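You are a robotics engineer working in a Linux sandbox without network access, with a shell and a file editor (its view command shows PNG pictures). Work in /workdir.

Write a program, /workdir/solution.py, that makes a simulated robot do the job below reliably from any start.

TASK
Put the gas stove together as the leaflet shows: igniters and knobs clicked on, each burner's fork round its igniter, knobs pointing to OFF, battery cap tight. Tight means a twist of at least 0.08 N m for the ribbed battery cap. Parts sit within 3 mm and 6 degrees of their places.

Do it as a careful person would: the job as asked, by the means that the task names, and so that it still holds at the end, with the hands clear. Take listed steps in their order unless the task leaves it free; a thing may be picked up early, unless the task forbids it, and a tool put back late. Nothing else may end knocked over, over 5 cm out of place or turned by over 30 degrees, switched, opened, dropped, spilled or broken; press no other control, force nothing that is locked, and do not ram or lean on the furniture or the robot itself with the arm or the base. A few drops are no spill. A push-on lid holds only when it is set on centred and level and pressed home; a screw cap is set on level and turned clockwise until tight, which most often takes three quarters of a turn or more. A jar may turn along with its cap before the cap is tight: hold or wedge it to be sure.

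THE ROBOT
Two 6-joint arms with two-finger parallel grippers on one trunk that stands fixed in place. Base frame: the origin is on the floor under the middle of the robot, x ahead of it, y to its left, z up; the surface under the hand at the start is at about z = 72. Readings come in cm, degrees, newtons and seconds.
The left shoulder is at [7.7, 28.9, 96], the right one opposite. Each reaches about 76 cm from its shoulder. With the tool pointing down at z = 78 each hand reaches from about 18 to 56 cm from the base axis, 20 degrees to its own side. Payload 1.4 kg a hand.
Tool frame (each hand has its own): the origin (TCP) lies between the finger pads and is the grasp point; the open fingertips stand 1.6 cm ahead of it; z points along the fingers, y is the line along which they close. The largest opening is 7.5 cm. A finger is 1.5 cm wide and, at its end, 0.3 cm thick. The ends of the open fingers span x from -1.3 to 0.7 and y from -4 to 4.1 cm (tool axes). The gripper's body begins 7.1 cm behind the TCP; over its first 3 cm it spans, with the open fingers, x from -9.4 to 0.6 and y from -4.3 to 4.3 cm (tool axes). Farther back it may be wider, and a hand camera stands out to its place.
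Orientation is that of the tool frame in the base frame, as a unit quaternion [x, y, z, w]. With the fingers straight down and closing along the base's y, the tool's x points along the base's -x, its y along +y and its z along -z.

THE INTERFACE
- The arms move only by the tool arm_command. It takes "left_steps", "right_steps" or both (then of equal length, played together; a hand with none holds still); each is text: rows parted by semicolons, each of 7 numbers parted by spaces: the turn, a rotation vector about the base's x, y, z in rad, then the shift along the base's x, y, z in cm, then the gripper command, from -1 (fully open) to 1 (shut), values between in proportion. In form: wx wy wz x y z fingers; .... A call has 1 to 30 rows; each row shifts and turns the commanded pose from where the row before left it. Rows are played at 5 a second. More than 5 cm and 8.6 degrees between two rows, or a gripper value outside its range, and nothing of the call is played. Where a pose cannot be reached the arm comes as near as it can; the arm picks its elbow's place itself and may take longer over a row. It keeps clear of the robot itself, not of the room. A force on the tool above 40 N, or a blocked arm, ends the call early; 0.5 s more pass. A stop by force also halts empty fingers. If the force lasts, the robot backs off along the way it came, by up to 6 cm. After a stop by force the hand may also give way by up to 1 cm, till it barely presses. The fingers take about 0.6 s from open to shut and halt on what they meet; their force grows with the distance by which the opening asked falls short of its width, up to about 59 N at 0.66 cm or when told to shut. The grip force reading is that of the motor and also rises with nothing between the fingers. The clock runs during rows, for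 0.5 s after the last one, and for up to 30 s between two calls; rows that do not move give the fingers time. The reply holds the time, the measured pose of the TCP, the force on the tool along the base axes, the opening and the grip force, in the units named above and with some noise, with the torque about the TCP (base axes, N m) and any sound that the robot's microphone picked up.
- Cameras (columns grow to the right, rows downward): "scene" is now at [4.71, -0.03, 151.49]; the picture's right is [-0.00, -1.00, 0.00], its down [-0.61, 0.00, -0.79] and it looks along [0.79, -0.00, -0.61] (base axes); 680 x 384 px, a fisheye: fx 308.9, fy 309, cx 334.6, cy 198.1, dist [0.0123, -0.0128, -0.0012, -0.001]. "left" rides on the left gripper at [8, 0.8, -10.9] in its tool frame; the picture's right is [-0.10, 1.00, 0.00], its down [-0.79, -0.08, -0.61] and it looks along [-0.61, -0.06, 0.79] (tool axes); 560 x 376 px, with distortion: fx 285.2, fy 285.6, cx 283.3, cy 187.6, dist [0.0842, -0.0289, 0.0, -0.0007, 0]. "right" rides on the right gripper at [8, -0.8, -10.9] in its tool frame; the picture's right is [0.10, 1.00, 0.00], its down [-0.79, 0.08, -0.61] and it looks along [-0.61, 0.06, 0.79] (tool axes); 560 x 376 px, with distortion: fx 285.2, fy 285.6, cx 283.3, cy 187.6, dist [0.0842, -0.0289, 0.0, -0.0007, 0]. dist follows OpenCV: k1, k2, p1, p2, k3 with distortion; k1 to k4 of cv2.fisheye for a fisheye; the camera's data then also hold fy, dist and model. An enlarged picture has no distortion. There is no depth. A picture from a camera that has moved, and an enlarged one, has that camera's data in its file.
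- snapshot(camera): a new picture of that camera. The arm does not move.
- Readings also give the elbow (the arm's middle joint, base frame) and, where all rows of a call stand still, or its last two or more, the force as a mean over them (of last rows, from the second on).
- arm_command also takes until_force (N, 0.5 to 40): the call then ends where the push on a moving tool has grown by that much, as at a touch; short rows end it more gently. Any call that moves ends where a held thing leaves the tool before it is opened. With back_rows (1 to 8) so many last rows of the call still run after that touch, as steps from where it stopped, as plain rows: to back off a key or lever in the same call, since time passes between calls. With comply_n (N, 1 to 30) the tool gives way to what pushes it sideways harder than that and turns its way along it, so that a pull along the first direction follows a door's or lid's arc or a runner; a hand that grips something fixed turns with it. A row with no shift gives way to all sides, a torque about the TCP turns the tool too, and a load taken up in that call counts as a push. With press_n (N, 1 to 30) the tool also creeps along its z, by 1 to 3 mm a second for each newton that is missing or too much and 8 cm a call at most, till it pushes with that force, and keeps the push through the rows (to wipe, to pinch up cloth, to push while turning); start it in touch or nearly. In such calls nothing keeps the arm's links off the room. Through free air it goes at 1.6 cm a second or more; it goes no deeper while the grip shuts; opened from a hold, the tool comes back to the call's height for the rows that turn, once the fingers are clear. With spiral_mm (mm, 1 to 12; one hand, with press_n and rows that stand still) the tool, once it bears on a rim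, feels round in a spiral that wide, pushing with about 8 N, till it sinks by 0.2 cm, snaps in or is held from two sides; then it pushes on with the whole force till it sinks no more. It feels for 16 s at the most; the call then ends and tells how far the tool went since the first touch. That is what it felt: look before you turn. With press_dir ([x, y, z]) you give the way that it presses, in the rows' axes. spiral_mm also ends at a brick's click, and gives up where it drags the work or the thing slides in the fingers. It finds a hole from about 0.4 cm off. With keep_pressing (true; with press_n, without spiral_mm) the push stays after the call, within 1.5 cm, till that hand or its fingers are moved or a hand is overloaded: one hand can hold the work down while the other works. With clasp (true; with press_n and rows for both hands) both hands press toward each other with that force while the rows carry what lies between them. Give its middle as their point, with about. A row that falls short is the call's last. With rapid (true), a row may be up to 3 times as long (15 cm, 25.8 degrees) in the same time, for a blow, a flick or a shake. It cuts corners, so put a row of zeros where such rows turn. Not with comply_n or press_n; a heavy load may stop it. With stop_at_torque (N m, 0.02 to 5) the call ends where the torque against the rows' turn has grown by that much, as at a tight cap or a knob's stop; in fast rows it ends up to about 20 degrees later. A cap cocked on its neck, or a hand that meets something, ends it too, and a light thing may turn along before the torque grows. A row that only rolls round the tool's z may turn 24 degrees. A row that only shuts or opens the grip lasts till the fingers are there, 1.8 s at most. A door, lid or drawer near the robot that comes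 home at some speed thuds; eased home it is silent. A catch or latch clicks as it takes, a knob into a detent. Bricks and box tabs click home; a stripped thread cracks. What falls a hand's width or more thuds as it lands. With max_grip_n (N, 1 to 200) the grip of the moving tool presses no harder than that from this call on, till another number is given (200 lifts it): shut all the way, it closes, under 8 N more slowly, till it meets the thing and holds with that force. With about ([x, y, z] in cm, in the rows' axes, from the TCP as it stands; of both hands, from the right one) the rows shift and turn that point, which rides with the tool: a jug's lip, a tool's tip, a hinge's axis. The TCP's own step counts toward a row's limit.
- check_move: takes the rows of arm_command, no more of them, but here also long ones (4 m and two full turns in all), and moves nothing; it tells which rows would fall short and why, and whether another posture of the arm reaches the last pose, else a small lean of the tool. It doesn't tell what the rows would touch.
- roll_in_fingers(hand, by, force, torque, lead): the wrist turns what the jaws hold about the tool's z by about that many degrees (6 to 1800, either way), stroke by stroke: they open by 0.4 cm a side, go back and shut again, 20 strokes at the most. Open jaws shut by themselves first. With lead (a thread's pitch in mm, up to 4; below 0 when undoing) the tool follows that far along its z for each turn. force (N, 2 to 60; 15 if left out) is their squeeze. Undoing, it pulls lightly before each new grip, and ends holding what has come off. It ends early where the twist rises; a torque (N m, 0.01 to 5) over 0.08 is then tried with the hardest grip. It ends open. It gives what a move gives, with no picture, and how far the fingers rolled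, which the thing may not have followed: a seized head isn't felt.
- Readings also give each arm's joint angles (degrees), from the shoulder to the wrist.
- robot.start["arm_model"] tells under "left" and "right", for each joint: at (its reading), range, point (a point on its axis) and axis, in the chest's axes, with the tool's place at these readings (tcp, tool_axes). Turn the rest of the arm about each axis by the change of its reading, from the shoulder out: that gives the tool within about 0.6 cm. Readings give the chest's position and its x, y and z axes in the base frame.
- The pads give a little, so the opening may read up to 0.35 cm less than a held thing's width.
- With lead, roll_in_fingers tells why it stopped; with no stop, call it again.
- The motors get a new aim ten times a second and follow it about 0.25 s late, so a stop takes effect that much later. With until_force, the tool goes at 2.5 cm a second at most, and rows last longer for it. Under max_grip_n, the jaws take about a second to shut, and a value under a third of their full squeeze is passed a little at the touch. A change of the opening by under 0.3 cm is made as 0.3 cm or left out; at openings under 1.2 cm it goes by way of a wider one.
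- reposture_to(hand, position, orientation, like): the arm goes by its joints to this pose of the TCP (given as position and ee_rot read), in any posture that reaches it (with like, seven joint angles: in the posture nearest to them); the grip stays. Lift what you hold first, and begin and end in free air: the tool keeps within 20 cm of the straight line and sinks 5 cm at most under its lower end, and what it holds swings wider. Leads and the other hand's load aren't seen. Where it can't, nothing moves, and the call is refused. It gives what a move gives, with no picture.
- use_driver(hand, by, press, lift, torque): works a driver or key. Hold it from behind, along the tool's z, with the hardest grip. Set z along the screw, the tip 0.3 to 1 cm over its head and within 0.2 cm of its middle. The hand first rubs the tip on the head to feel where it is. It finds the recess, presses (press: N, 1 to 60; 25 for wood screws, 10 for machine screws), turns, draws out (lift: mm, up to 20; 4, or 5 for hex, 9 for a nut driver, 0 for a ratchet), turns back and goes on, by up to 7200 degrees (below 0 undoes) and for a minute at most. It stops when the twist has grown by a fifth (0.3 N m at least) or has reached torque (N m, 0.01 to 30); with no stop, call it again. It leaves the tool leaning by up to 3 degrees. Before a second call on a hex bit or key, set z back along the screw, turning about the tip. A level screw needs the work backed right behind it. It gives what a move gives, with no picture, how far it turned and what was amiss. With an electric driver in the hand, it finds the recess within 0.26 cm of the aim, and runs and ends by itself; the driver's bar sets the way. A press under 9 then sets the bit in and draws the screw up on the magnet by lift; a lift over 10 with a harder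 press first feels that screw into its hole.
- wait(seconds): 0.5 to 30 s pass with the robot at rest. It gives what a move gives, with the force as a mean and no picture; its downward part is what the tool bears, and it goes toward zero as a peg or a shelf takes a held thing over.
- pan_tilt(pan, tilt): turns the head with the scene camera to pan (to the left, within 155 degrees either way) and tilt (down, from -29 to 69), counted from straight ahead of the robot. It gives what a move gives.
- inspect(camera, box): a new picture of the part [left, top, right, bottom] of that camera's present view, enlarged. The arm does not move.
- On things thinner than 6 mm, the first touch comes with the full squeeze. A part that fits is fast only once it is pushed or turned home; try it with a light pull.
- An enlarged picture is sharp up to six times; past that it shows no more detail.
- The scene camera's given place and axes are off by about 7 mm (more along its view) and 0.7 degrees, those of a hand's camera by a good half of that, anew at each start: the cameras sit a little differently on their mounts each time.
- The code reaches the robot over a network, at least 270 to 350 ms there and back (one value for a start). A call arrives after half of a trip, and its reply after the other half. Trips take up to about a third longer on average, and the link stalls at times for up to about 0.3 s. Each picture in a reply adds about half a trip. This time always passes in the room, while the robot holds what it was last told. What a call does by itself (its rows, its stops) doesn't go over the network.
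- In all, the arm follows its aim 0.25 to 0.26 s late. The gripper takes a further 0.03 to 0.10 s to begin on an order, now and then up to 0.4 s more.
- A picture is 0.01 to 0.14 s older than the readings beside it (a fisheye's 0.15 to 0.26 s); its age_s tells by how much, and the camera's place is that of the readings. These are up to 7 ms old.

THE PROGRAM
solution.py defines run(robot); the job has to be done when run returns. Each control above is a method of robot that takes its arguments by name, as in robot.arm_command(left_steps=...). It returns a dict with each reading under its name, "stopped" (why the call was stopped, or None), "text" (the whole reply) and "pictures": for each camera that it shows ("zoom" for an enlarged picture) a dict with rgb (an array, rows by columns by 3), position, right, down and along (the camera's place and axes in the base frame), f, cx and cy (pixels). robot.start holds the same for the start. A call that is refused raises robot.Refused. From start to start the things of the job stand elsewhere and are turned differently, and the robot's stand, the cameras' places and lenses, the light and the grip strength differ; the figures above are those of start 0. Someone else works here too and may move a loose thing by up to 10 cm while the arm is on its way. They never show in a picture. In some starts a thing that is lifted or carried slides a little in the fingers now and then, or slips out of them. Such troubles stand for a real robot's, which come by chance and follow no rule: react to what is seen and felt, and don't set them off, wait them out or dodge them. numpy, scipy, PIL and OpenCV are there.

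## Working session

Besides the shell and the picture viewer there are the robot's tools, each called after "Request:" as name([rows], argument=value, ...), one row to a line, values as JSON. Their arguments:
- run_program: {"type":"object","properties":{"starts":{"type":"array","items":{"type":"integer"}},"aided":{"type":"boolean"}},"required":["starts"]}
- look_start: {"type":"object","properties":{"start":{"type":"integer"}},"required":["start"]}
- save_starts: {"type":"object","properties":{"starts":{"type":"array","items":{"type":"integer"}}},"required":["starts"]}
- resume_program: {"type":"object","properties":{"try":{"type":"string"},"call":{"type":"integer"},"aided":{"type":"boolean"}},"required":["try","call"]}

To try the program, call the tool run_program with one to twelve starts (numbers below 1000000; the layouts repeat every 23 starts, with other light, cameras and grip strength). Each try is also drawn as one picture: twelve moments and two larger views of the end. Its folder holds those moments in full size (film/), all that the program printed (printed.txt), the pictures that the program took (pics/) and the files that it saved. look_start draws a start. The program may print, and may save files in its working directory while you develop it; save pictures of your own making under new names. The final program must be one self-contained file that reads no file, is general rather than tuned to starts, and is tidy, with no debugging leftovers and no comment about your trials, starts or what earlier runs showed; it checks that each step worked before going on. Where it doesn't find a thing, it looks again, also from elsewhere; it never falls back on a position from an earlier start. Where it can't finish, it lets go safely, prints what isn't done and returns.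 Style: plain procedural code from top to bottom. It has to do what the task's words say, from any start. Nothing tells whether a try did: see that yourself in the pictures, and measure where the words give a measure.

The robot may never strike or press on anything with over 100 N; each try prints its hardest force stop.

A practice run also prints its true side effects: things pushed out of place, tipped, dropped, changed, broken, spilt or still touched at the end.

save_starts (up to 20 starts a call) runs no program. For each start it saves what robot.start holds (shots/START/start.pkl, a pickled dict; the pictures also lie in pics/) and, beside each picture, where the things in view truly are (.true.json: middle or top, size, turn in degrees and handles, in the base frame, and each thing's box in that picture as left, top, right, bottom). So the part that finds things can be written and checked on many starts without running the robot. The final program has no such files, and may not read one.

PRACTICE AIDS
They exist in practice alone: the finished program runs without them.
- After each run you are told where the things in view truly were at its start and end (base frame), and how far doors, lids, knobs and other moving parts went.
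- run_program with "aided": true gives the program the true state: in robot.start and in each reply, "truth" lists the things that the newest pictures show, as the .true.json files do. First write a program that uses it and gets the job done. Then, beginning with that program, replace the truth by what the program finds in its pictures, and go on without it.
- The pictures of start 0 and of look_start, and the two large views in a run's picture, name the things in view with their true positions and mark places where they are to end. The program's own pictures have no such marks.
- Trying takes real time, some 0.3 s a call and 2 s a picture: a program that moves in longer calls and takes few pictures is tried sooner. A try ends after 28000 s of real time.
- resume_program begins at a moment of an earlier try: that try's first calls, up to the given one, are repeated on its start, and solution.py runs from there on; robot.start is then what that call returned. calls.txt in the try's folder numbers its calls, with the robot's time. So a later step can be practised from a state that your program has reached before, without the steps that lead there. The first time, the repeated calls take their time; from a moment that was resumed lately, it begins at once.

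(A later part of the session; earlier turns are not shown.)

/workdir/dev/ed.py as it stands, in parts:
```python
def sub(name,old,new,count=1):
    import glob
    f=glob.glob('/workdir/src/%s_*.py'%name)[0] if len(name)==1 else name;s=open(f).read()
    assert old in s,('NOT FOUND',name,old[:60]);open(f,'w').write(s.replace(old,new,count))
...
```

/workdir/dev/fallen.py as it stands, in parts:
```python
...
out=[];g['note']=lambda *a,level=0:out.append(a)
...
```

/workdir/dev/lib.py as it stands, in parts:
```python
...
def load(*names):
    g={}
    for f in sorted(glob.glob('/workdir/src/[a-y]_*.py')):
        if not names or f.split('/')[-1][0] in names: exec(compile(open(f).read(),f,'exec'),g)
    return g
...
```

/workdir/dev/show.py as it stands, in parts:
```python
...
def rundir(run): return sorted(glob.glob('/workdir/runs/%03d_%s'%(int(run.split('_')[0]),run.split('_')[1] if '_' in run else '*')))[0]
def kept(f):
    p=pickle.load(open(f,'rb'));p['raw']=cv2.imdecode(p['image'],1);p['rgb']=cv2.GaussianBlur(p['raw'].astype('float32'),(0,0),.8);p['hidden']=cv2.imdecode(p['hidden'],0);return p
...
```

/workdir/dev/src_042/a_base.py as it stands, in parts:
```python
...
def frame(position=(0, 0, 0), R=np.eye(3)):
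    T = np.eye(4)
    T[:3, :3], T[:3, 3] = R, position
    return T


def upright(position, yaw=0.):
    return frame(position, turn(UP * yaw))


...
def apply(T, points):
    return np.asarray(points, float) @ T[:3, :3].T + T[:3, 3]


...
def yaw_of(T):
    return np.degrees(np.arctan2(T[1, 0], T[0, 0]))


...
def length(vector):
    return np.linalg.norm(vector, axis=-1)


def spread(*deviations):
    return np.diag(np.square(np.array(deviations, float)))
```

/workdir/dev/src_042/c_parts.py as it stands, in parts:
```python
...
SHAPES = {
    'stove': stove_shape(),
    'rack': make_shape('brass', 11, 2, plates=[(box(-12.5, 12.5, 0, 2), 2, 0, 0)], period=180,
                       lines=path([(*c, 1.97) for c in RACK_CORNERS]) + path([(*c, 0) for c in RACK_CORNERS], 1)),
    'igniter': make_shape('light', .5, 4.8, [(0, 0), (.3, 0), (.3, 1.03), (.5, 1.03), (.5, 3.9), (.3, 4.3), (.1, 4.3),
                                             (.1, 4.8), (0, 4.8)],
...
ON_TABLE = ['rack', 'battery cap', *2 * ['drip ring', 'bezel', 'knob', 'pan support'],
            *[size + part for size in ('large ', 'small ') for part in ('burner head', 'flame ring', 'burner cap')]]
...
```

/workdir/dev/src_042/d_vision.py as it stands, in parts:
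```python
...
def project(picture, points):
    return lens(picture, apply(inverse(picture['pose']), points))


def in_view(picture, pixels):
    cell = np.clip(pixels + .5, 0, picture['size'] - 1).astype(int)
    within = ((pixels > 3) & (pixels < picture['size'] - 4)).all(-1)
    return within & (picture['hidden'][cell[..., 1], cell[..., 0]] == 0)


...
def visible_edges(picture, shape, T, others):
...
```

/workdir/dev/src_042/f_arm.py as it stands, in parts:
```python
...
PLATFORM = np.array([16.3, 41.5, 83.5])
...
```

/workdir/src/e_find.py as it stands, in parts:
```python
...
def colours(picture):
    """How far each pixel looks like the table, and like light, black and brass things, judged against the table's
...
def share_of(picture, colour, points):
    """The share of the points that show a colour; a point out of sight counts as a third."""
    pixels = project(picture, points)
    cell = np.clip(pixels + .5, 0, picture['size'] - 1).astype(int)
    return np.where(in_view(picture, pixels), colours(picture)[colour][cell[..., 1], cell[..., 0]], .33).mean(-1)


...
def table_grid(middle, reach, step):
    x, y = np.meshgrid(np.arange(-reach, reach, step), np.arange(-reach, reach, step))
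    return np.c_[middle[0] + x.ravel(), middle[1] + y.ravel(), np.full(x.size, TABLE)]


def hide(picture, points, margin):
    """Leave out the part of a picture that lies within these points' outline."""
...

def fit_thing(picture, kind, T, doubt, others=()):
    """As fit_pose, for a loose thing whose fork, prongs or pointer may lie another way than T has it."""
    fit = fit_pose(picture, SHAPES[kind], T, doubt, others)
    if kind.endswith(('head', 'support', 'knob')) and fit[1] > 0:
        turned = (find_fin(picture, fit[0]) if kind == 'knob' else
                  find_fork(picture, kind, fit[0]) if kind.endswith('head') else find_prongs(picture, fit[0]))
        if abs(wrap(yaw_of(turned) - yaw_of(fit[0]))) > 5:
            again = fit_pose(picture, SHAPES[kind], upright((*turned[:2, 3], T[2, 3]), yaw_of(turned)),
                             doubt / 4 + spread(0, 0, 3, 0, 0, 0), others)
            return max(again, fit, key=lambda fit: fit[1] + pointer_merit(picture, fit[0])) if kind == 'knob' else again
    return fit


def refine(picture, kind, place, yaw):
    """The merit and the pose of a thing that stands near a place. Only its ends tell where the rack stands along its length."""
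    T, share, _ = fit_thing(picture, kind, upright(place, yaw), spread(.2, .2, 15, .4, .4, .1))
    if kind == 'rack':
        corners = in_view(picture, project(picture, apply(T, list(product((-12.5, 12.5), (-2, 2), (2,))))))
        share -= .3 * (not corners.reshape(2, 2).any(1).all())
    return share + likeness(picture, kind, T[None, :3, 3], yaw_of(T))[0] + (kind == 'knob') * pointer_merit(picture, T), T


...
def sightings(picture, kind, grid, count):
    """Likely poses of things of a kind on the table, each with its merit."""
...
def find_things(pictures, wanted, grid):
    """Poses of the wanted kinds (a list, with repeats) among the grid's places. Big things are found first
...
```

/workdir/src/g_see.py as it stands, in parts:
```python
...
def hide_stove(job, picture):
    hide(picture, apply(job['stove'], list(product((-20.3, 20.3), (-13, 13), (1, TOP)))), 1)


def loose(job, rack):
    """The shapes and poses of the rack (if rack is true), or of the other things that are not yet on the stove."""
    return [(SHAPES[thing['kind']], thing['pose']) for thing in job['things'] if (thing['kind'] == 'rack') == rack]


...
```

```bash
cd /workdir; cat src/a_base* ; cat dev/rk.py; cat dev/l10e.py; cat dev/ed.py; cat dev/log.sh; cat dev/show.py; cat dev/build.py
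```

```text
"""Assemble the gas stove in the order of its leaflet. Lengths are in cm and angles in degrees."""
from functools import lru_cache
from itertools import product

import cv2
import numpy as np
from scipy.spatial.transform import Rotation

UP = np.array([0., 0., 1.])
TABLE = 72.
SIDE = {'left': 1, 'right': -1}


class Setback(Exception):
    """A step did not go as it should."""


# ---------------------------------------------------------------- frames

def turn(vector):
    return Rotation.from_rotvec(np.radians(vector)).as_matrix()


def turn_of(R):
    return np.degrees(Rotation.from_matrix(R).as_rotvec())


def frame(position=(0, 0, 0), R=np.eye(3)):
    T = np.eye(4)
    T[:3, :3], T[:3, 3] = R, position
    return T


def upright(position, yaw=0.):
    return frame(position, turn(UP * yaw))


def raised(T, rise):
    return frame(UP * rise) @ T


def inverse(T):
    return frame(-T[:3, :3].T @ T[:3, 3], T[:3, :3].T)


def apply(T, points):
    return np.asarray(points, float) @ T[:3, :3].T + T[:3, 3]


def twist(x, pivot=np.zeros(3)):
    """The motion that turns by x[:3] about the pivot and shifts by x[3:]."""
    R = turn(x[:3])
    return frame(pivot - R @ pivot + x[3:], R)


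def twist_of(T, pivot=np.zeros(3)):
    return np.r_[turn_of(T[:3, :3]), apply(T, pivot) - pivot]


def yaw_of(T):
    return np.degrees(np.arctan2(T[1, 0], T[0, 0]))


def lean_of(T):
    return np.degrees(np.arccos(np.clip(T[2, 2], -1, 1)))


def fallen(T):
    return lean_of(T) > 30


def wrap(angle, period=360):
    return (angle + period / 2) % period - period / 2


def length(vector):
    return np.linalg.norm(vector, axis=-1)


def spread(*deviations):
    return np.diag(np.square(np.array(deviations, float)))


from fallen import *
from far import state
import inspect
def parts(arm,T,fingers,ground,boxes,margin):
    q, spare = angles_for(arm, T)
    camera = apply(T, [arm['mount'][:3, 3], arm['mount'][:3, 3] + (-1, 0, -2.5)])
    higher = [box for box in boxes if box[0][2, 3] + box[3] > ground + .1]
    cs=[clearance([b],apply(T,fingers)).min() for b in higher];k=int(np.argmin(cs));j=clearance(higher,apply(T,fingers)).argmin()
    return np.round([spare,clearance(boxes, camera).min() - 1.9, camera[:, 2].min() - TABLE - 1.3, min(cs),apply(T, fingers[fingers[:, 2] < -4])[:, 2].min() - ground],2),q.round(),higher[k][0][:3,3].round(1),fingers[j].round(1)
if __name__=='__main__':
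  for run,n in (('039_start40',469),('035_start17',399)):
    job=state(run,n);arm=job['arms']['left'];arm['raked']=False;job['arms']['right']['raked']=False;job.setdefault('fallen',[])
    print([(t['kind'],t['pose'][:3,3].round(1)) for t in job['things']],job['stove'][:3,3],yaw_of(job['stove']))
    bat=(candidates(job,'battery') or [dict(kind='battery',pose=upright((38.5,3,72.6)))])[0]
    p=plan_raking(job,bat,job['stove']@seat_of('battery',0));print(p['cost'],p['arm']['name'],180-lean_of(p['grasp']))
    th=far_things(job,arm)[0]
    for tilt in (0,10,20,30,40,50):
        arm['held']=dict(HANDLING['battery'],kind='battery',in_hand=inverse(grasp('battery',HANDLING['battery'],0,tilt)))
        d=plan_drag(job,th,arm);print(tilt,d['cost'],d.get('dev'))
        if 'dev' in d:
            S=th['pose']@d['grasp'];hand=np.vstack([finger_points(1.4, True), GRIPPER]);tip=apply(S,d['hook'][:3,3])
            En=frame(d['pull']+UP*(72+d['low']-tip[2]))@S
            for T in (S,En): print('    ',parts(arm,T,hand,TABLE,obstacles(job,th),1.5))
    arm['held']=None
exec(open('l10d.py').read().split("th=awkward")[0].replace("steps()[:4]","steps()[:0]"))
th=awkward_things(job,arm)[0];boxes=obstacles(job,th);place=th['pose'][:3,3];hook=arm['held']['in_hand']
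for yaw in range(250,320,10):
    pull=turn(UP*yaw)@(10,0,0);print(yaw,round(clearance(boxes, place + np.outer(np.linspace(.2, 1, 9), pull)).min()-2.3,1),round(depth_within(job,place+pull),1),cramped(job,dict(th,pose=frame(.75*pull)@th['pose'])))
hand=np.vstack([finger_points(1.4, True), GRIPPER])
for lean in (0,10,20):
  for yaw in range(-90,91,15):
    S=frame((*place[:2],72.25),turn((0,lean,0))@turn(UP*(yaw-yaw_of(inverse(hook))+180)))@inverse(hook);q,sp=angles_for(arm,S)
    print(lean,yaw,feasible(arm,q),clear_of_body(forward(1,q)),q.round(),parts(arm,S,hand,72,boxes,1.5)[0],round(min(999,posture_cost(arm,S,hand,72,boxes,1.5))))
def sub(name,old,new,count=1):
    import glob
    f=glob.glob('/workdir/src/%s_*.py'%name)[0] if len(name)==1 else name;s=open(f).read()
    assert old in s,('NOT FOUND',name,old[:60]);open(f,'w').write(s.replace(old,new,count))
def between(name,a,b,new):
    import glob
    f=glob.glob('/workdir/src/%s_*.py'%name)[0] if len(name)==1 else name;s=open(f).read()
    i=s.index(a);j=s.index(b,i+1) if b else len(s);open(f,'w').write(s[:i]+new+s[j:])
#!/bin/bash
# log.sh RUN from to [levels]
awk -F'|' -v a=$2 -v b=$3 -v L=${4:-1} '{split($2,x," "); if (x[1]>=a && x[1]<=b && $1<=L) print substr($2,1,165)}' /workdir/runs/0$1/notes.txt | grep -v "sighting" | sed 's/ (the readings are.*//; s/; the commanded pose.*//; s/\(stove 0[.0-9]* \[[^]]*\]\).*/\1/'
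"""show.py RUN[_startS] cols size  n[:mode] ...   mode: c crop round items, r raw, h hidden"""
from lib import *
g=load('a','b','c','d','e')
def rundir(run): return sorted(glob.glob('/workdir/runs/%03d_%s'%(int(run.split('_')[0]),run.split('_')[1] if '_' in run else '*')))[0]
def kept(f):
    p=pickle.load(open(f,'rb'));p['raw']=cv2.imdecode(p['image'],1);p['rgb']=cv2.GaussianBlur(p['raw'].astype('float32'),(0,0),.8);p['hidden']=cv2.imdecode(p['hidden'],0);return p
def draw(p,mode,size):
    items=[(g['SHAPES'][k],T) for k,T in p['items']];q=dict(p,rgb=p['raw'].astype('float32'))
    if 'h' in mode: q['rgb']=np.where(p['hidden'][...,None]>0,q['rgb']*.6+(90,0,0),q['rgb'])
    if 'c' in mode: return overlay(g,q,items[-1:],box=size)
    return overlay(g,q,[] if 'r' in mode else items,k=size/p['size'][0])
if __name__=='__main__':
    d=rundir(sys.argv[1]);ims=[]
    for a in sys.argv[4:]:
        n,mode=(a+':').split(':')[:2]
        for f in sorted(glob.glob(d+'/k%04d_*.pkl'%int(n))) if n.isdigit() else [f for f in sorted(glob.glob(d+'/k*.pkl')) if n in pickle.load(open(f,'rb'))['tag']]:
            p=kept(f);im=draw(p,mode,int(sys.argv[3]));cv2.putText(im,f.split('/')[-1][1:5]+' '+p['tag'],(4,16),0,.5,(0,255,255),1);ims.append(im)
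    mont(ims[:24],int(sys.argv[2]))
"""build.py [--final] [--from RUN CALL] [--level N] [--tail file] [NAME=value ...]"""
import sys,glob,base64,os,re
a=sys.argv[1:];os.chdir('/workdir')
parts=[open(f).read().rstrip('\n')+'\n\n\n' for f in sorted(glob.glob('src/[a-z]_*.py'))]
text=''.join(parts).rstrip('\n')+'\n'
if '--final' in a:
    text=''.join(l for l in text.splitlines(True) if not l.rstrip().endswith('# dev'))
else:
    res=None
    if '--from' in a:
        i=a.index('--from');d=glob.glob('runs/%03d_*'%int(a[i+1])+(a[i+3] if len(a)>i+3 and a[i+3].startswith('start') else ''))[0];res=base64.b64encode(open(d+'/state%04d.pkl'%int(a[i+2]),'rb').read())
    lv=int(a[a.index('--level')+1]) if '--level' in a else 1
    import pickle
    if not os.path.exists('dev/keys.txt'):
        K={}
        for s in range(20):
            d=pickle.load(open(f'shots/{s}/start.pkl','rb'));K[round(d['left_position'][1]+d['right_position'][0],2)]=s
        open('dev/keys.txt','w').write(repr(K))
    text+='\nKEYS='+open('dev/keys.txt').read()
    text+='\n\nLEVEL=%d\nRESUME=%r\nUNTIL=99\n'%(lv,res)+''.join(x+'\n' for x in a if re.match(r'^[A-Z_]+=',x))+open('dev/harness.py').read()
    if '--tail' in a: text+='\n'+open('dev/'+a[a.index('--tail')+1]).read()
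import dis,builtins,types
def codes(c):
    yield c
    for k in c.co_consts:
        if isinstance(k,types.CodeType): yield from codes(k)
C=compile(text,'solution.py','exec');defined={i.argval for i in dis.get_instructions(C) if i.opname in('STORE_NAME','STORE_GLOBAL')}|set(dir(builtins))
used={i.argval for c in codes(C) for i in dis.get_instructions(c) if i.opname in('LOAD_GLOBAL','LOAD_NAME')}-{'__name__'}
assert not used-defined,used-defined
if '--final' in a: print('unused',defined-used-set(dir(builtins)))
open('solution.py','w').write(text);print('built',len(text.splitlines()),'lines')
```

```bash
cd /workdir/dev; cat > l10f.py <<'EOF'
from rk import *
import time
for run in ('43_start148','42_start125','32_start10'):
  fs=sorted(glob.glob(rundir(run)+'/k00*_*.pkl'))
  j=pickle.load(open(sorted(glob.glob(rundir(run)+'/state*'))[0],'rb'))
  print(run,[f.split('/')[-1] for f in fs[:12]], j['stove'][:3,3])
  for mode in ('mask','none','grid'):
    p=kept([f for f in fs if f.endswith('_1.pkl')][0]);p['hidden'][:]=0
    if mode!='none': hide(p, [PLATFORM * (x, y, z) for x in (0, .5, 1) for y in np.linspace(-1.03, 1.03, 21) for z in (1, 1.04)], 1)
    hide_stove(j,p)
    grid=table_grid(j['stove'][:3,3],40,.45)
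    grid=grid[in_view(dict(p,hidden=0*p['hidden']) if mode=='grid' else p,project(p,grid))]
    t=time.time()
    print('  ',mode,[(k,[(round(m,2),T[:2,3].round(1),round(yaw_of(T))) for m,T in sightings(p,k,grid,2)]) for k in ('rack',)],round(time.time()-t,1))
EOF
python l10f.py; grep -n "PLATFORM" ../src/*.py; python show.py 43_start148 2 700 13:h 13:r
```

```text
43_start148 ['k0013_1.pkl', 'k0013_2.pkl', 'k0013_3.pkl', 'k0015_4.pkl', 'k0017_5.pkl', 'k0019_6.pkl', 'k0021_7.pkl', 'k0023_8.pkl', 'k0025_9.pkl', 'k0029_10.pkl', 'k0031_11.pkl', 'k0033_12.pkl'] [39.59644666 39.28886746 72.        ]
   mask [('rack', [])] 0.3
   none [('rack', [(np.float64(1.18), array([19.4, 44.3]), 92)])] 0.9
   grid [('rack', [])] 0.8
42_start125 ['k0013_1.pkl', 'k0013_2.pkl', 'k0013_3.pkl', 'k0015_4.pkl', 'k0017_5.pkl', 'k0019_6.pkl', 'k0021_7.pkl', 'k0023_8.pkl', 'k0025_9.pkl', 'k0029_10.pkl', 'k0031_11.pkl', 'k0033_12.pkl'] [40.66758368 39.25316059 72.        ]
   mask [('rack', [(np.float64(1.38), array([20.5, 41.4]), 92)])] 0.7
   none [('rack', [(np.float64(1.14), array([20.6, 41.4]), 92)])] 0.8
   grid [('rack', [(np.float64(1.38), array([20.5, 41.4]), 92)])] 1.3
32_start10 ['k0013_1.pkl', 'k0013_2.pkl', 'k0013_3.pkl', 'k0015_4.pkl', 'k0017_5.pkl', 'k0019_6.pkl', 'k0021_7.pkl', 'k0023_8.pkl', 'k0025_9.pkl', 'k0029_10.pkl', 'k0031_11.pkl', 'k0033_12.pkl'] [41.83814073 39.25210848 72.        ]
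   mask [('rack', [(np.float64(1.3), array([21.7, 41.4]), 92)])] 0.8
   none [('rack', [(np.float64(1.17), array([21.7, 41.4]), 92)])] 0.8
   grid [('rack', [(np.float64(1.3), array([21.7, 41.4]), 92)])] 1.4
../src/f_arm.py:7:PLATFORM = np.array([16.3, 41.5, 83.5])
../src/f_arm.py:61:    gaps = length(np.maximum(points - PLATFORM, 0))
../src/g_see.py:132:        if (T @ arm['mount'])[0, 3] > PLATFORM[0] and posture_cost(arm, T, fingers, TABLE, boxes, 3.2) < BLOCKED:
../src/g_see.py:192:        hide(picture, [PLATFORM * (x, y, z) for x in (0, .5, 1) for y in np.linspace(-1.03, 1.03, 21) for z in (1, 1.04)], 1)
../src/h_plan.py:88:    sight = length(np.maximum(np.abs(apply(T, np.linspace(arm['mount'][:3, 3], (0, 0, 5), 12))) - PLATFORM, 0)).min()
```

View /tmp/m.png

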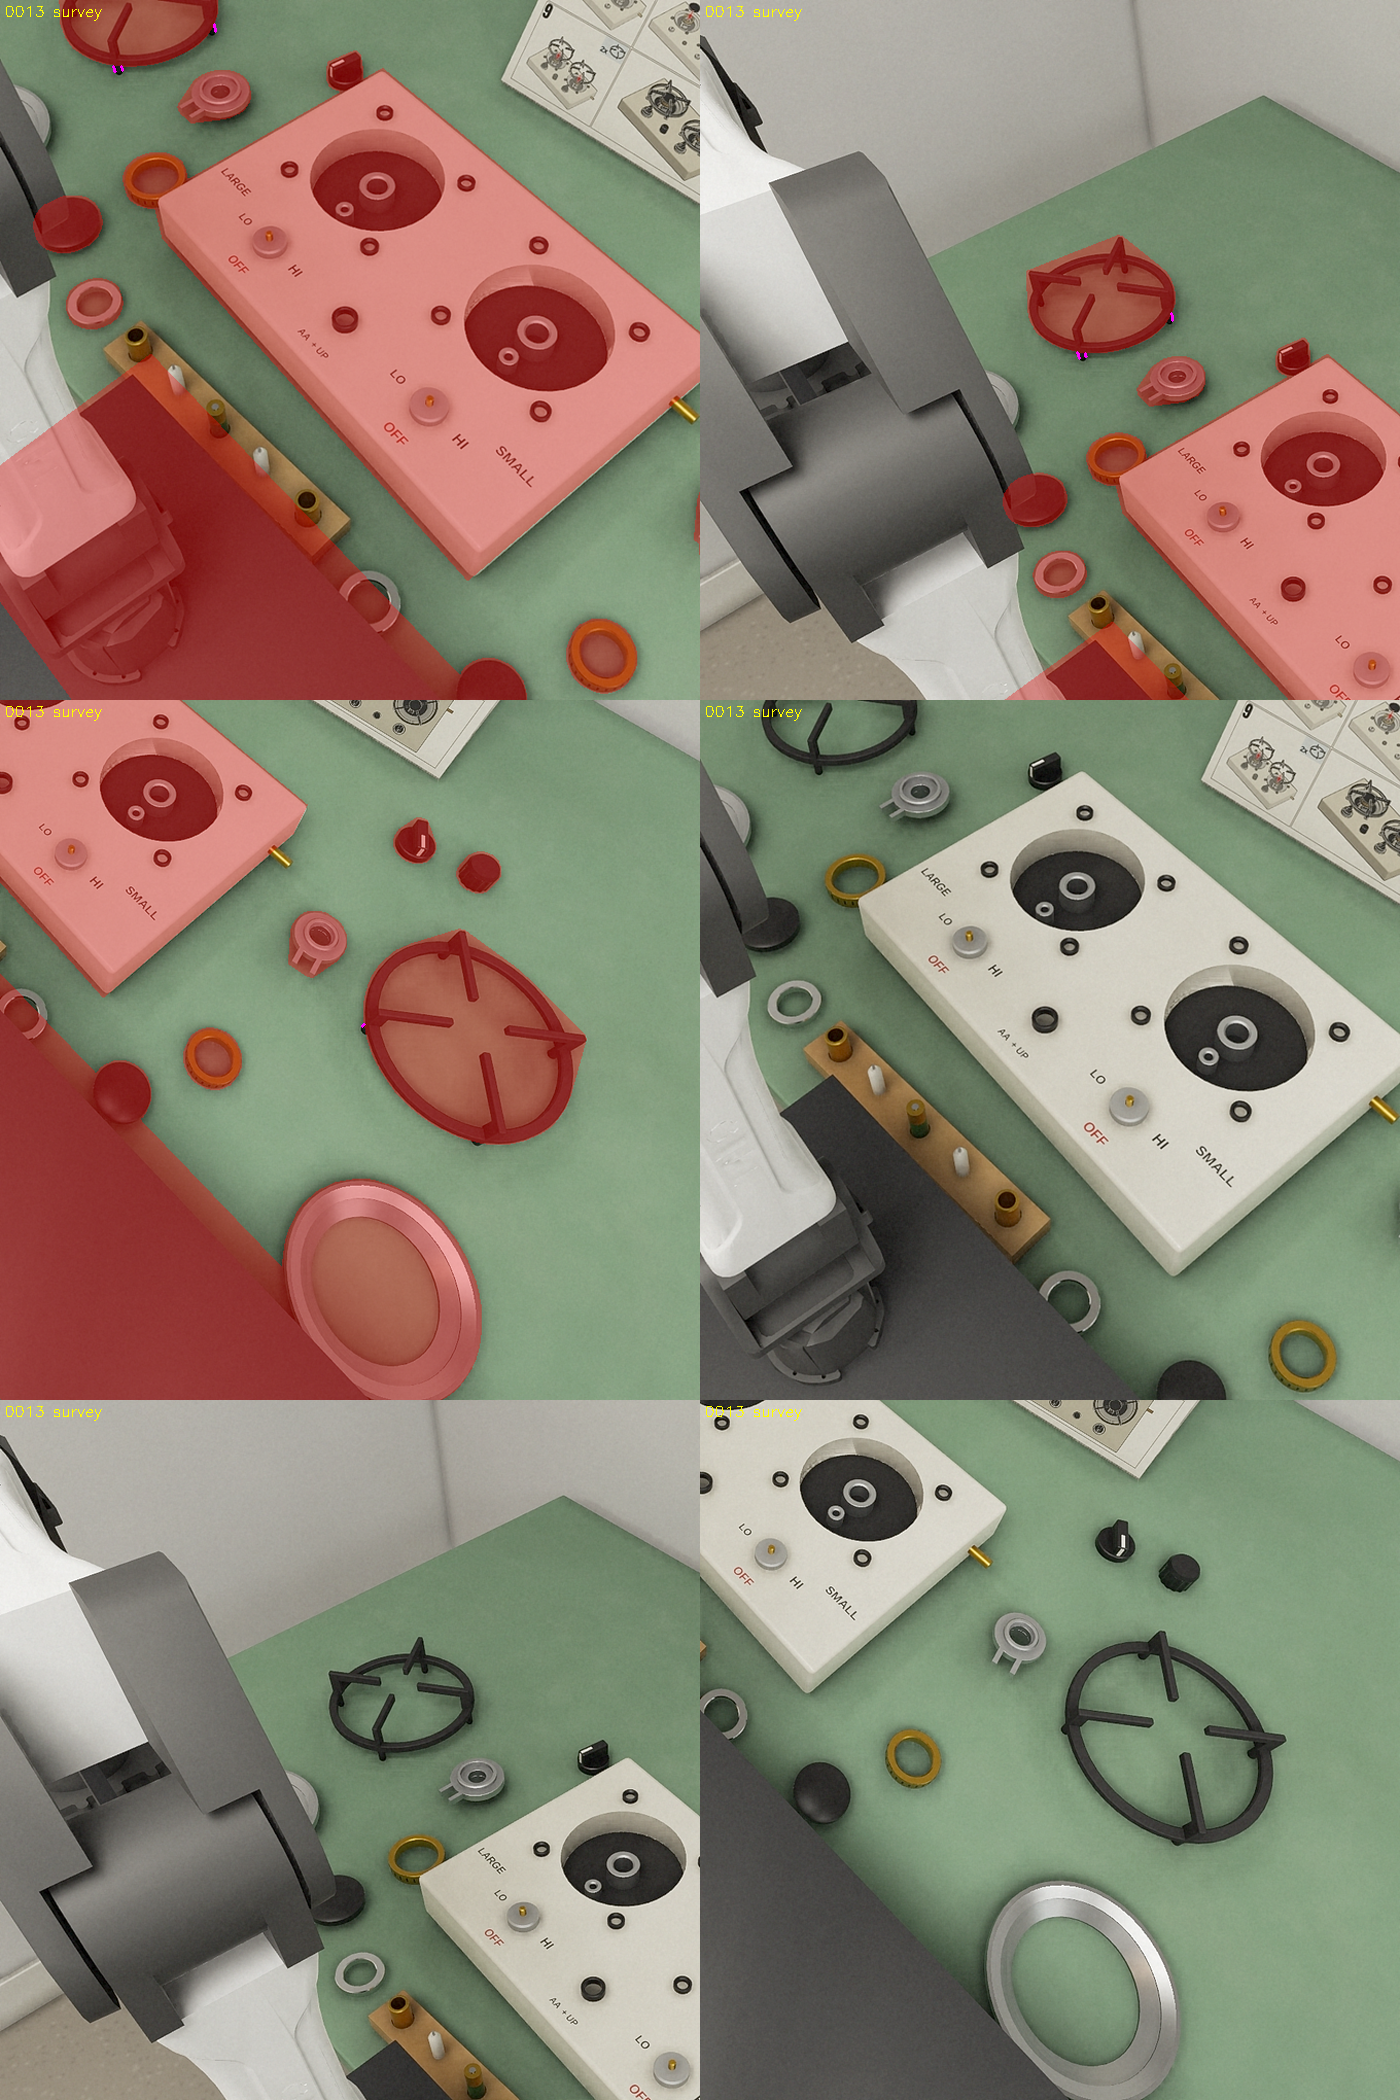

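```bash
cd /workdir/dev; cp -r ../src src_043; python - <<'EOF'
from ed import *
sub('g','''def loose(job, rack):''','''def hide_platform(picture):
    """Leave out the robot's own platform. Its outline is known only roughly, so near it only what is dark is left out."""
    before, bright = picture['hidden'].copy(), cv2.erode(np.uint8(colours(picture)['black'] == 0), np.ones((5, 5)))
    top = PLATFORM * list(product((0, .5, 1), np.linspace(-1.03, 1.03, 21), (1, 1.04)))
    hide(picture, top, 1)
    picture['hidden'] &= before | 1 - bright
    hide(picture, top * (.8, .95, .98), 1)


def loose(job, rack):''')
sub('g','''        hide(picture, [PLATFORM * (x, y, z) for x in (0, .5, 1) for y in np.linspace(-1.03, 1.03, 21) for z in (1, 1.04)], 1)
''','''        hide_platform(picture)
''')
EOF
cat > l10f.py <<'EOF'
from rk import *
import time
ims=[]
for run in ('43_start148','42_start125','32_start10'):
  fs=sorted(glob.glob(rundir(run)+'/k00*_*.pkl'))
  j=pickle.load(open(sorted(glob.glob(rundir(run)+'/state*'))[0],'rb'))
  p=kept([f for f in fs if f.endswith('_1.pkl')][0]);p['hidden'][:]=0
  hide_platform(p);hide_stove(j,p)
  grid=table_grid(j['stove'][:3,3],40,.45)
  grid=grid[in_view(p,project(p,grid))]
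  print(run,[(k,[(round(float(m),2),T[:2,3].round(1),round(yaw_of(T))) for m,T in sightings(p,k,grid,3)]) for k in ('rack','bezel')])
  im=p['raw'].astype(float);im=np.where(p['hidden'][...,None]>0,im*.6+(90,0,0),im)
  for m,T in sightings(p,'rack',grid,1):
    for u in project(p,visible_edges(p,SHAPES['rack'],T,())[0]).astype(int): cv2.circle(im,tuple(map(int,u)),1,(0,255,255),-1)
  ims.append(cv2.resize(im.clip(0,255).astype('uint8'),(660,660)))
cv2.imwrite('/tmp/m.png',np.hstack(ims)[...,::-1])
EOF
python l10f.py; grep -a -i "rack" ../runs/043_start148/*.txt | head -10
```

```text
43_start148 [('rack', [(1.26, array([19.3, 44.4]), 92)]), ('bezel', [(1.64, array([19.5, 59.1]), 7)])]
42_start125 [('rack', [(1.48, array([20.5, 41.4]), 92)]), ('bezel', [(1.44, array([20.7, 59.1]), 1)])]
32_start10 [('rack', [(1.31, array([21.7, 41.4]), 92)]), ('bezel', [(1.58, array([21.8, 59.1]), 0), (1.13, array([21.1, 23.9]), 0)])]
../runs/043_start148/notes.txt:1|13 lost ['rack', 'drip ring', 'bezel'] 0
../runs/043_start148/notes.txt:1|39 lost ['rack', 'drip ring', 'bezel'] 0
../runs/043_start148/notes.txt:1|41 lost ['rack', 'drip ring', 'bezel'] 0
../runs/043_start148/notes.txt:1|43 lost ['rack', 'bezel'] 0
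../runs/043_start148/notes.txt:1|45 lost ['rack', 'bezel'] 0
../runs/043_start148/notes.txt:1|47 lost ['rack'] 0
../runs/043_start148/notes.txt:1|49 lost ['rack'] 0
../runs/043_start148/notes.txt:1|52 lost ['rack'] 0
../runs/043_start148/notes.txt:1|58 lost ['rack'] 0
../runs/043_start148/notes.txt:1|60 lost ['rack'] 0
```

View /tmp/m.png

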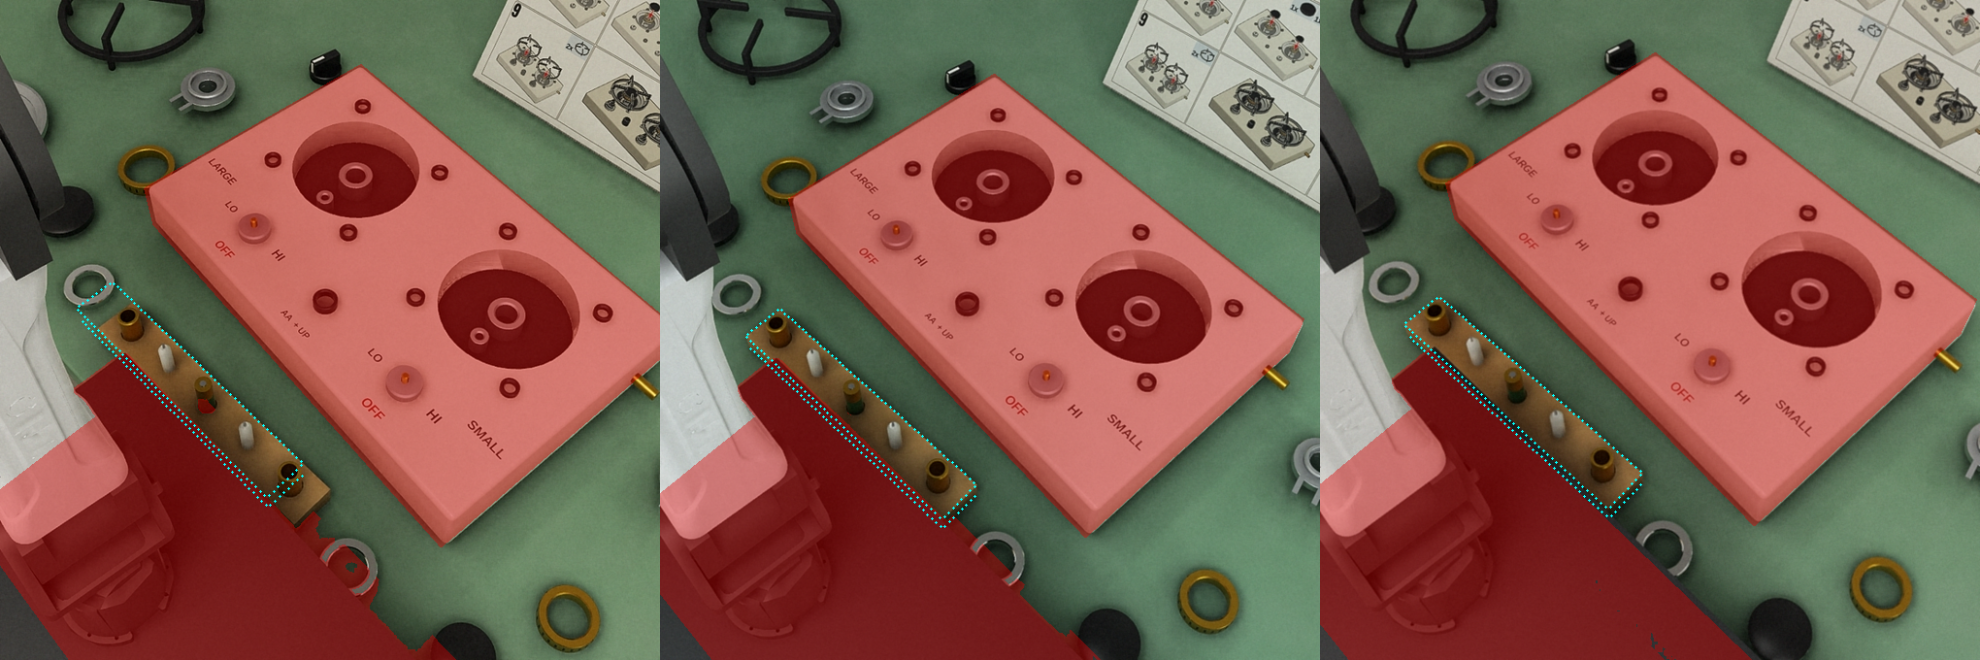

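```bash
cd /workdir/dev; python - <<'EOF'
from ed import *
sub('e','''def fit_thing(picture''','''def find_ends(picture, T):
    """The rack's pose, shifted along its length so that the most of its top lies on its colour."""
    top = list(product(np.linspace(-12.4, 12.4, 63), (-1.4, 1.4), (2,)))
    return max((T @ frame((shift, 0, 0)) for shift in sorted(np.arange(-6, 6, .2), key=abs)),
               key=lambda pose: share_of(picture, SHAPES['rack']['colour'], apply(pose, top)))


def fit_thing(picture''')
sub('e','''    """The merit and the pose of a thing that stands near a place. Only its ends tell where the rack stands along its length."""
    T, share, _ = fit_thing(picture, kind, upright(place, yaw), spread(.2, .2, 15, .4, .4, .1))
    if kind == 'rack':
''','''    """The merit and the pose of a thing that stands near a place. Only its ends tell where the rack stands along its length."""
    T, share, _ = fit_thing(picture, kind, upright(place, yaw), spread(.2, .2, 15, .4, .4, .1))
    if kind == 'rack':
        if length((find_ends(picture, T) - T)[:3, 3]) > .7:
            T, share, _ = fit_thing(picture, kind, find_ends(picture, T), spread(.2, .2, 3, .4, .4, .1))
''')
EOF
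python l10f.py
cat > l10g.py <<'EOF'
from rk import *
import sys,os
from multiprocessing import Pool
def one(d):
  fs=sorted(glob.glob(d+'/k00*_*.pkl'));st=sorted(glob.glob(d+'/state*'))
  if len(fs)<3 or not st: return ''
  j=pickle.load(open(st[0],'rb'));ps=[kept(f) for f in fs[:3]]
  if any(p['tag']!='survey' for p in ps): return ''
  old=ps[0]['items']
  for p in ps:
    p['hidden'][:]=0;hide_platform(p);hide_stove(j,p)
  th=find_things(ps,list(ON_TABLE),table_grid(j['stove'][:3,3],70,.45))
  new=[(t['kind'],t['pose']) for t in th]
  diff=lambda A,B:[(k,T[:2,3].round(1).tolist()) for k,T in A if k in ON_TABLE and not any(k==k2 and length((T-T2)[:2,3])<.6 for k2,T2 in B)]
  return '%s n=%d gone %s new %s'%(d.split('/')[-1],len(new),diff(old,new),diff(new,old))
if __name__=='__main__':
  ds=sorted(glob.glob('/workdir/runs/04[0-3]_*')+glob.glob('/workdir/runs/03[6-9]_*'))
  with Pool(4) as P:
    for r in P.imap(one,ds):
      if r: print(r,flush=True)
EOF
nproc; timeout 280 python l10g.py
```

```text
43_start148 [('rack', [(1.48, array([19.4, 41.3]), 92)]), ('bezel', [(1.64, array([19.5, 59.1]), 7)])]
42_start125 [('rack', [(1.48, array([20.5, 41.4]), 92)]), ('bezel', [(1.44, array([20.7, 59.1]), 1)])]
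32_start10 [('rack', [(1.31, array([21.7, 41.4]), 92)]), ('bezel', [(1.58, array([21.8, 59.1]), 0), (1.13, array([21.1, 23.9]), 0)])]
2
036_start0 n=16 gone [('rack', [39.5, 6.8])] new [('rack', [39.8, 5.5])]
036_start11 n=16 gone [('rack', [36.6, 6.5])] new [('rack', [36.6, 3.5])]
036_start12 n=16 gone [('rack', [38.5, 3.6])] new [('rack', [38.4, 1.8])]
036_start17 n=16 gone [('rack', [37.7, 5.4])] new [('rack', [37.7, 3.9])]
037_start1 n=16 gone [('rack', [40.8, 6.4])] new [('rack', [41.5, 3.8])]
037_start14 n=16 gone [] new []
037_start7 n=16 gone [] new []
037_start9 n=16 gone [('rack', [36.7, 9.4])] new [('rack', [36.6, 7.5])]
038_start0 n=16 gone [('rack', [39.4, 6.9])] new [('rack', [39.8, 5.5])]
038_start3 n=16 gone [('rack', [37.5, 5.8])] new [('rack', [37.2, 3.9])]
038_start5 n=16 gone [('rack', [44.0, 0.8])] new [('rack', [43.9, -0.9])]
038_start6 n=16 gone [('rack', [38.2, 6.4])] new [('rack', [38.6, 5.3])]
039_start18 n=16 gone [] new []
039_start19 n=16 gone [] new []
039_start34 n=16 gone [('rack', [35.3, 6.6])] new [('rack', [35.4, 4.9])]
039_start40 n=16 gone [('rack', [37.7, 3.6])] new [('rack', [37.7, 2.1])]
040_start20 n=16 gone [('rack', [35.5, 10.0])] new [('rack', [35.5, 8.1])]
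```

```bash
cd /workdir/dev; grep -n "'rack'" ../src/c_parts.py; cat > l10h.py <<'EOF'
from rk import *
ims=[]
for run in ('36_start11','37_start1','40_start20'):
  fs=sorted(glob.glob(rundir(run)+'/k00*_*.pkl'))
  j=pickle.load(open(sorted(glob.glob(rundir(run)+'/state*'))[0],'rb'))
  p=kept(fs[0]);p['hidden'][:]=0
  hide_platform(p);hide_stove(j,p)
  T=[T for k,T in p['items'] if k=='rack'][0]
  top = list(product(np.linspace(-12.4, 12.4, 63), (-1.4, 1.4), (2,)))
  print(run,[round(float(share_of(p,SHAPES['rack']['colour'],apply(T@frame((s,0,0)),top))),2) for s in np.arange(-4,4.1,.5)])
  im=p['raw'].astype(float);im=np.where(colours(p)[SHAPES['rack']['colour']][...,None]>0,im*.6+(90,0,0),im)
  for u in project(p,apply(T,top)).astype(int): cv2.circle(im,tuple(map(int,u)),1,(0,255,255),-1)
  ims.append(cv2.resize(im.clip(0,255).astype('uint8'),(660,660)))
cv2.imwrite('/tmp/m.png',np.hstack(ims)[...,::-1])
EOF
python l10h.py
```

```text
93:    'rack': make_shape('brass', 11, 2, plates=[(box(-12.5, 12.5, 0, 2), 2, 0, 0)], period=180,
116:ON_TABLE = ['rack', 'battery cap', *2 * ['drip ring', 'bezel', 'knob', 'pan support'],
36_start11 [0.9, 0.92, 0.94, 0.92, 0.9, 0.89, 0.87, 0.84, 0.83, 0.81, 0.79, 0.76, 0.75, 0.73, 0.71, 0.68, 0.67]
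37_start1 [0.89, 0.9, 0.94, 0.94, 0.92, 0.9, 0.89, 0.86, 0.84, 0.83, 0.81, 0.78, 0.76, 0.75, 0.73, 0.7, 0.68]
40_start20 [0.84, 0.86, 0.87, 0.92, 0.92, 0.91, 0.87, 0.89, 0.86, 0.83, 0.79, 0.81, 0.78, 0.75, 0.71, 0.73, 0.71]
```

View /tmp/m.png

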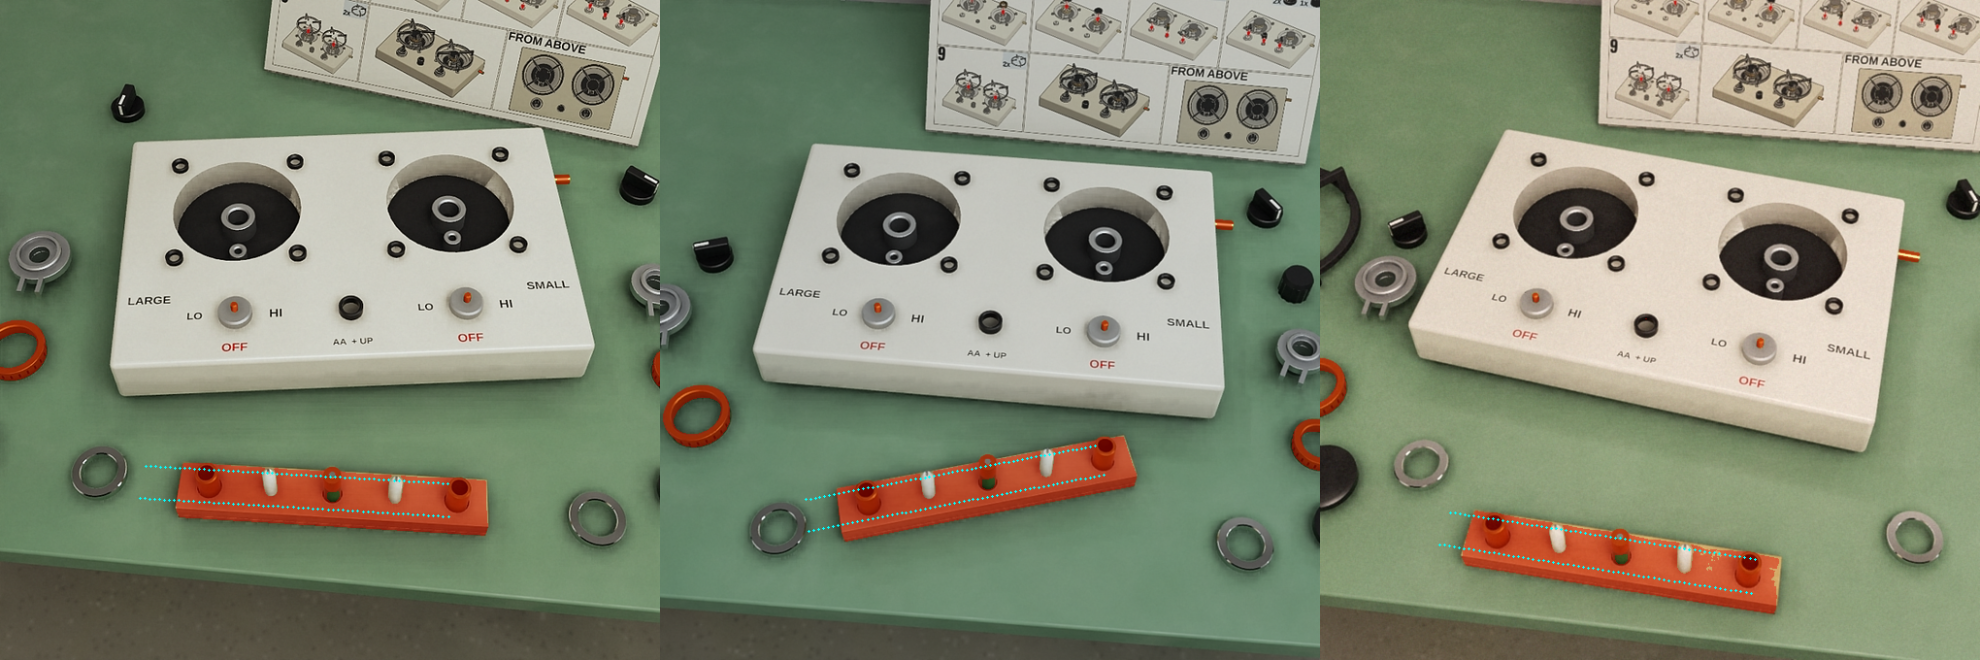

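```bash
cd /workdir; grep -n "ONLY\|KEYS" dev/harness.py; grep -n -A8 "def wanted_step" dev/harness.py
```

```text
51:    robot, number, only = job['robot'], steps().index((kind, side)), globals().get('ONLY')
52:    if isinstance(only, dict): only = only.get(KEYS.get(round(robot.start['left_position'][1] + robot.start['right_position'][0], 2)))
50:def wanted_step(job, kind, side):
51-    robot, number, only = job['robot'], steps().index((kind, side)), globals().get('ONLY')
52-    if isinstance(only, dict): only = only.get(KEYS.get(round(robot.start['left_position'][1] + robot.start['right_position'][0], 2)))
53-    done = job.setdefault('done', set(range(job.get('step', 0))))
54-    if number in done or number > UNTIL or number in globals().get('SKIP', ()) or (only is not None and number not in only): return False
55-    job['step'] = number; checkpoint(job, f'{number} {kind} {side}'); done.add(number)
56-    return True
57-if RESUME:
58-    new_arm = lambda *a: None
```

```bash
cd /workdir; python dev/build.py --level 0 "ONLY=(0,1,2,3,12,13,14)"
```

```text
built 2214 lines
```

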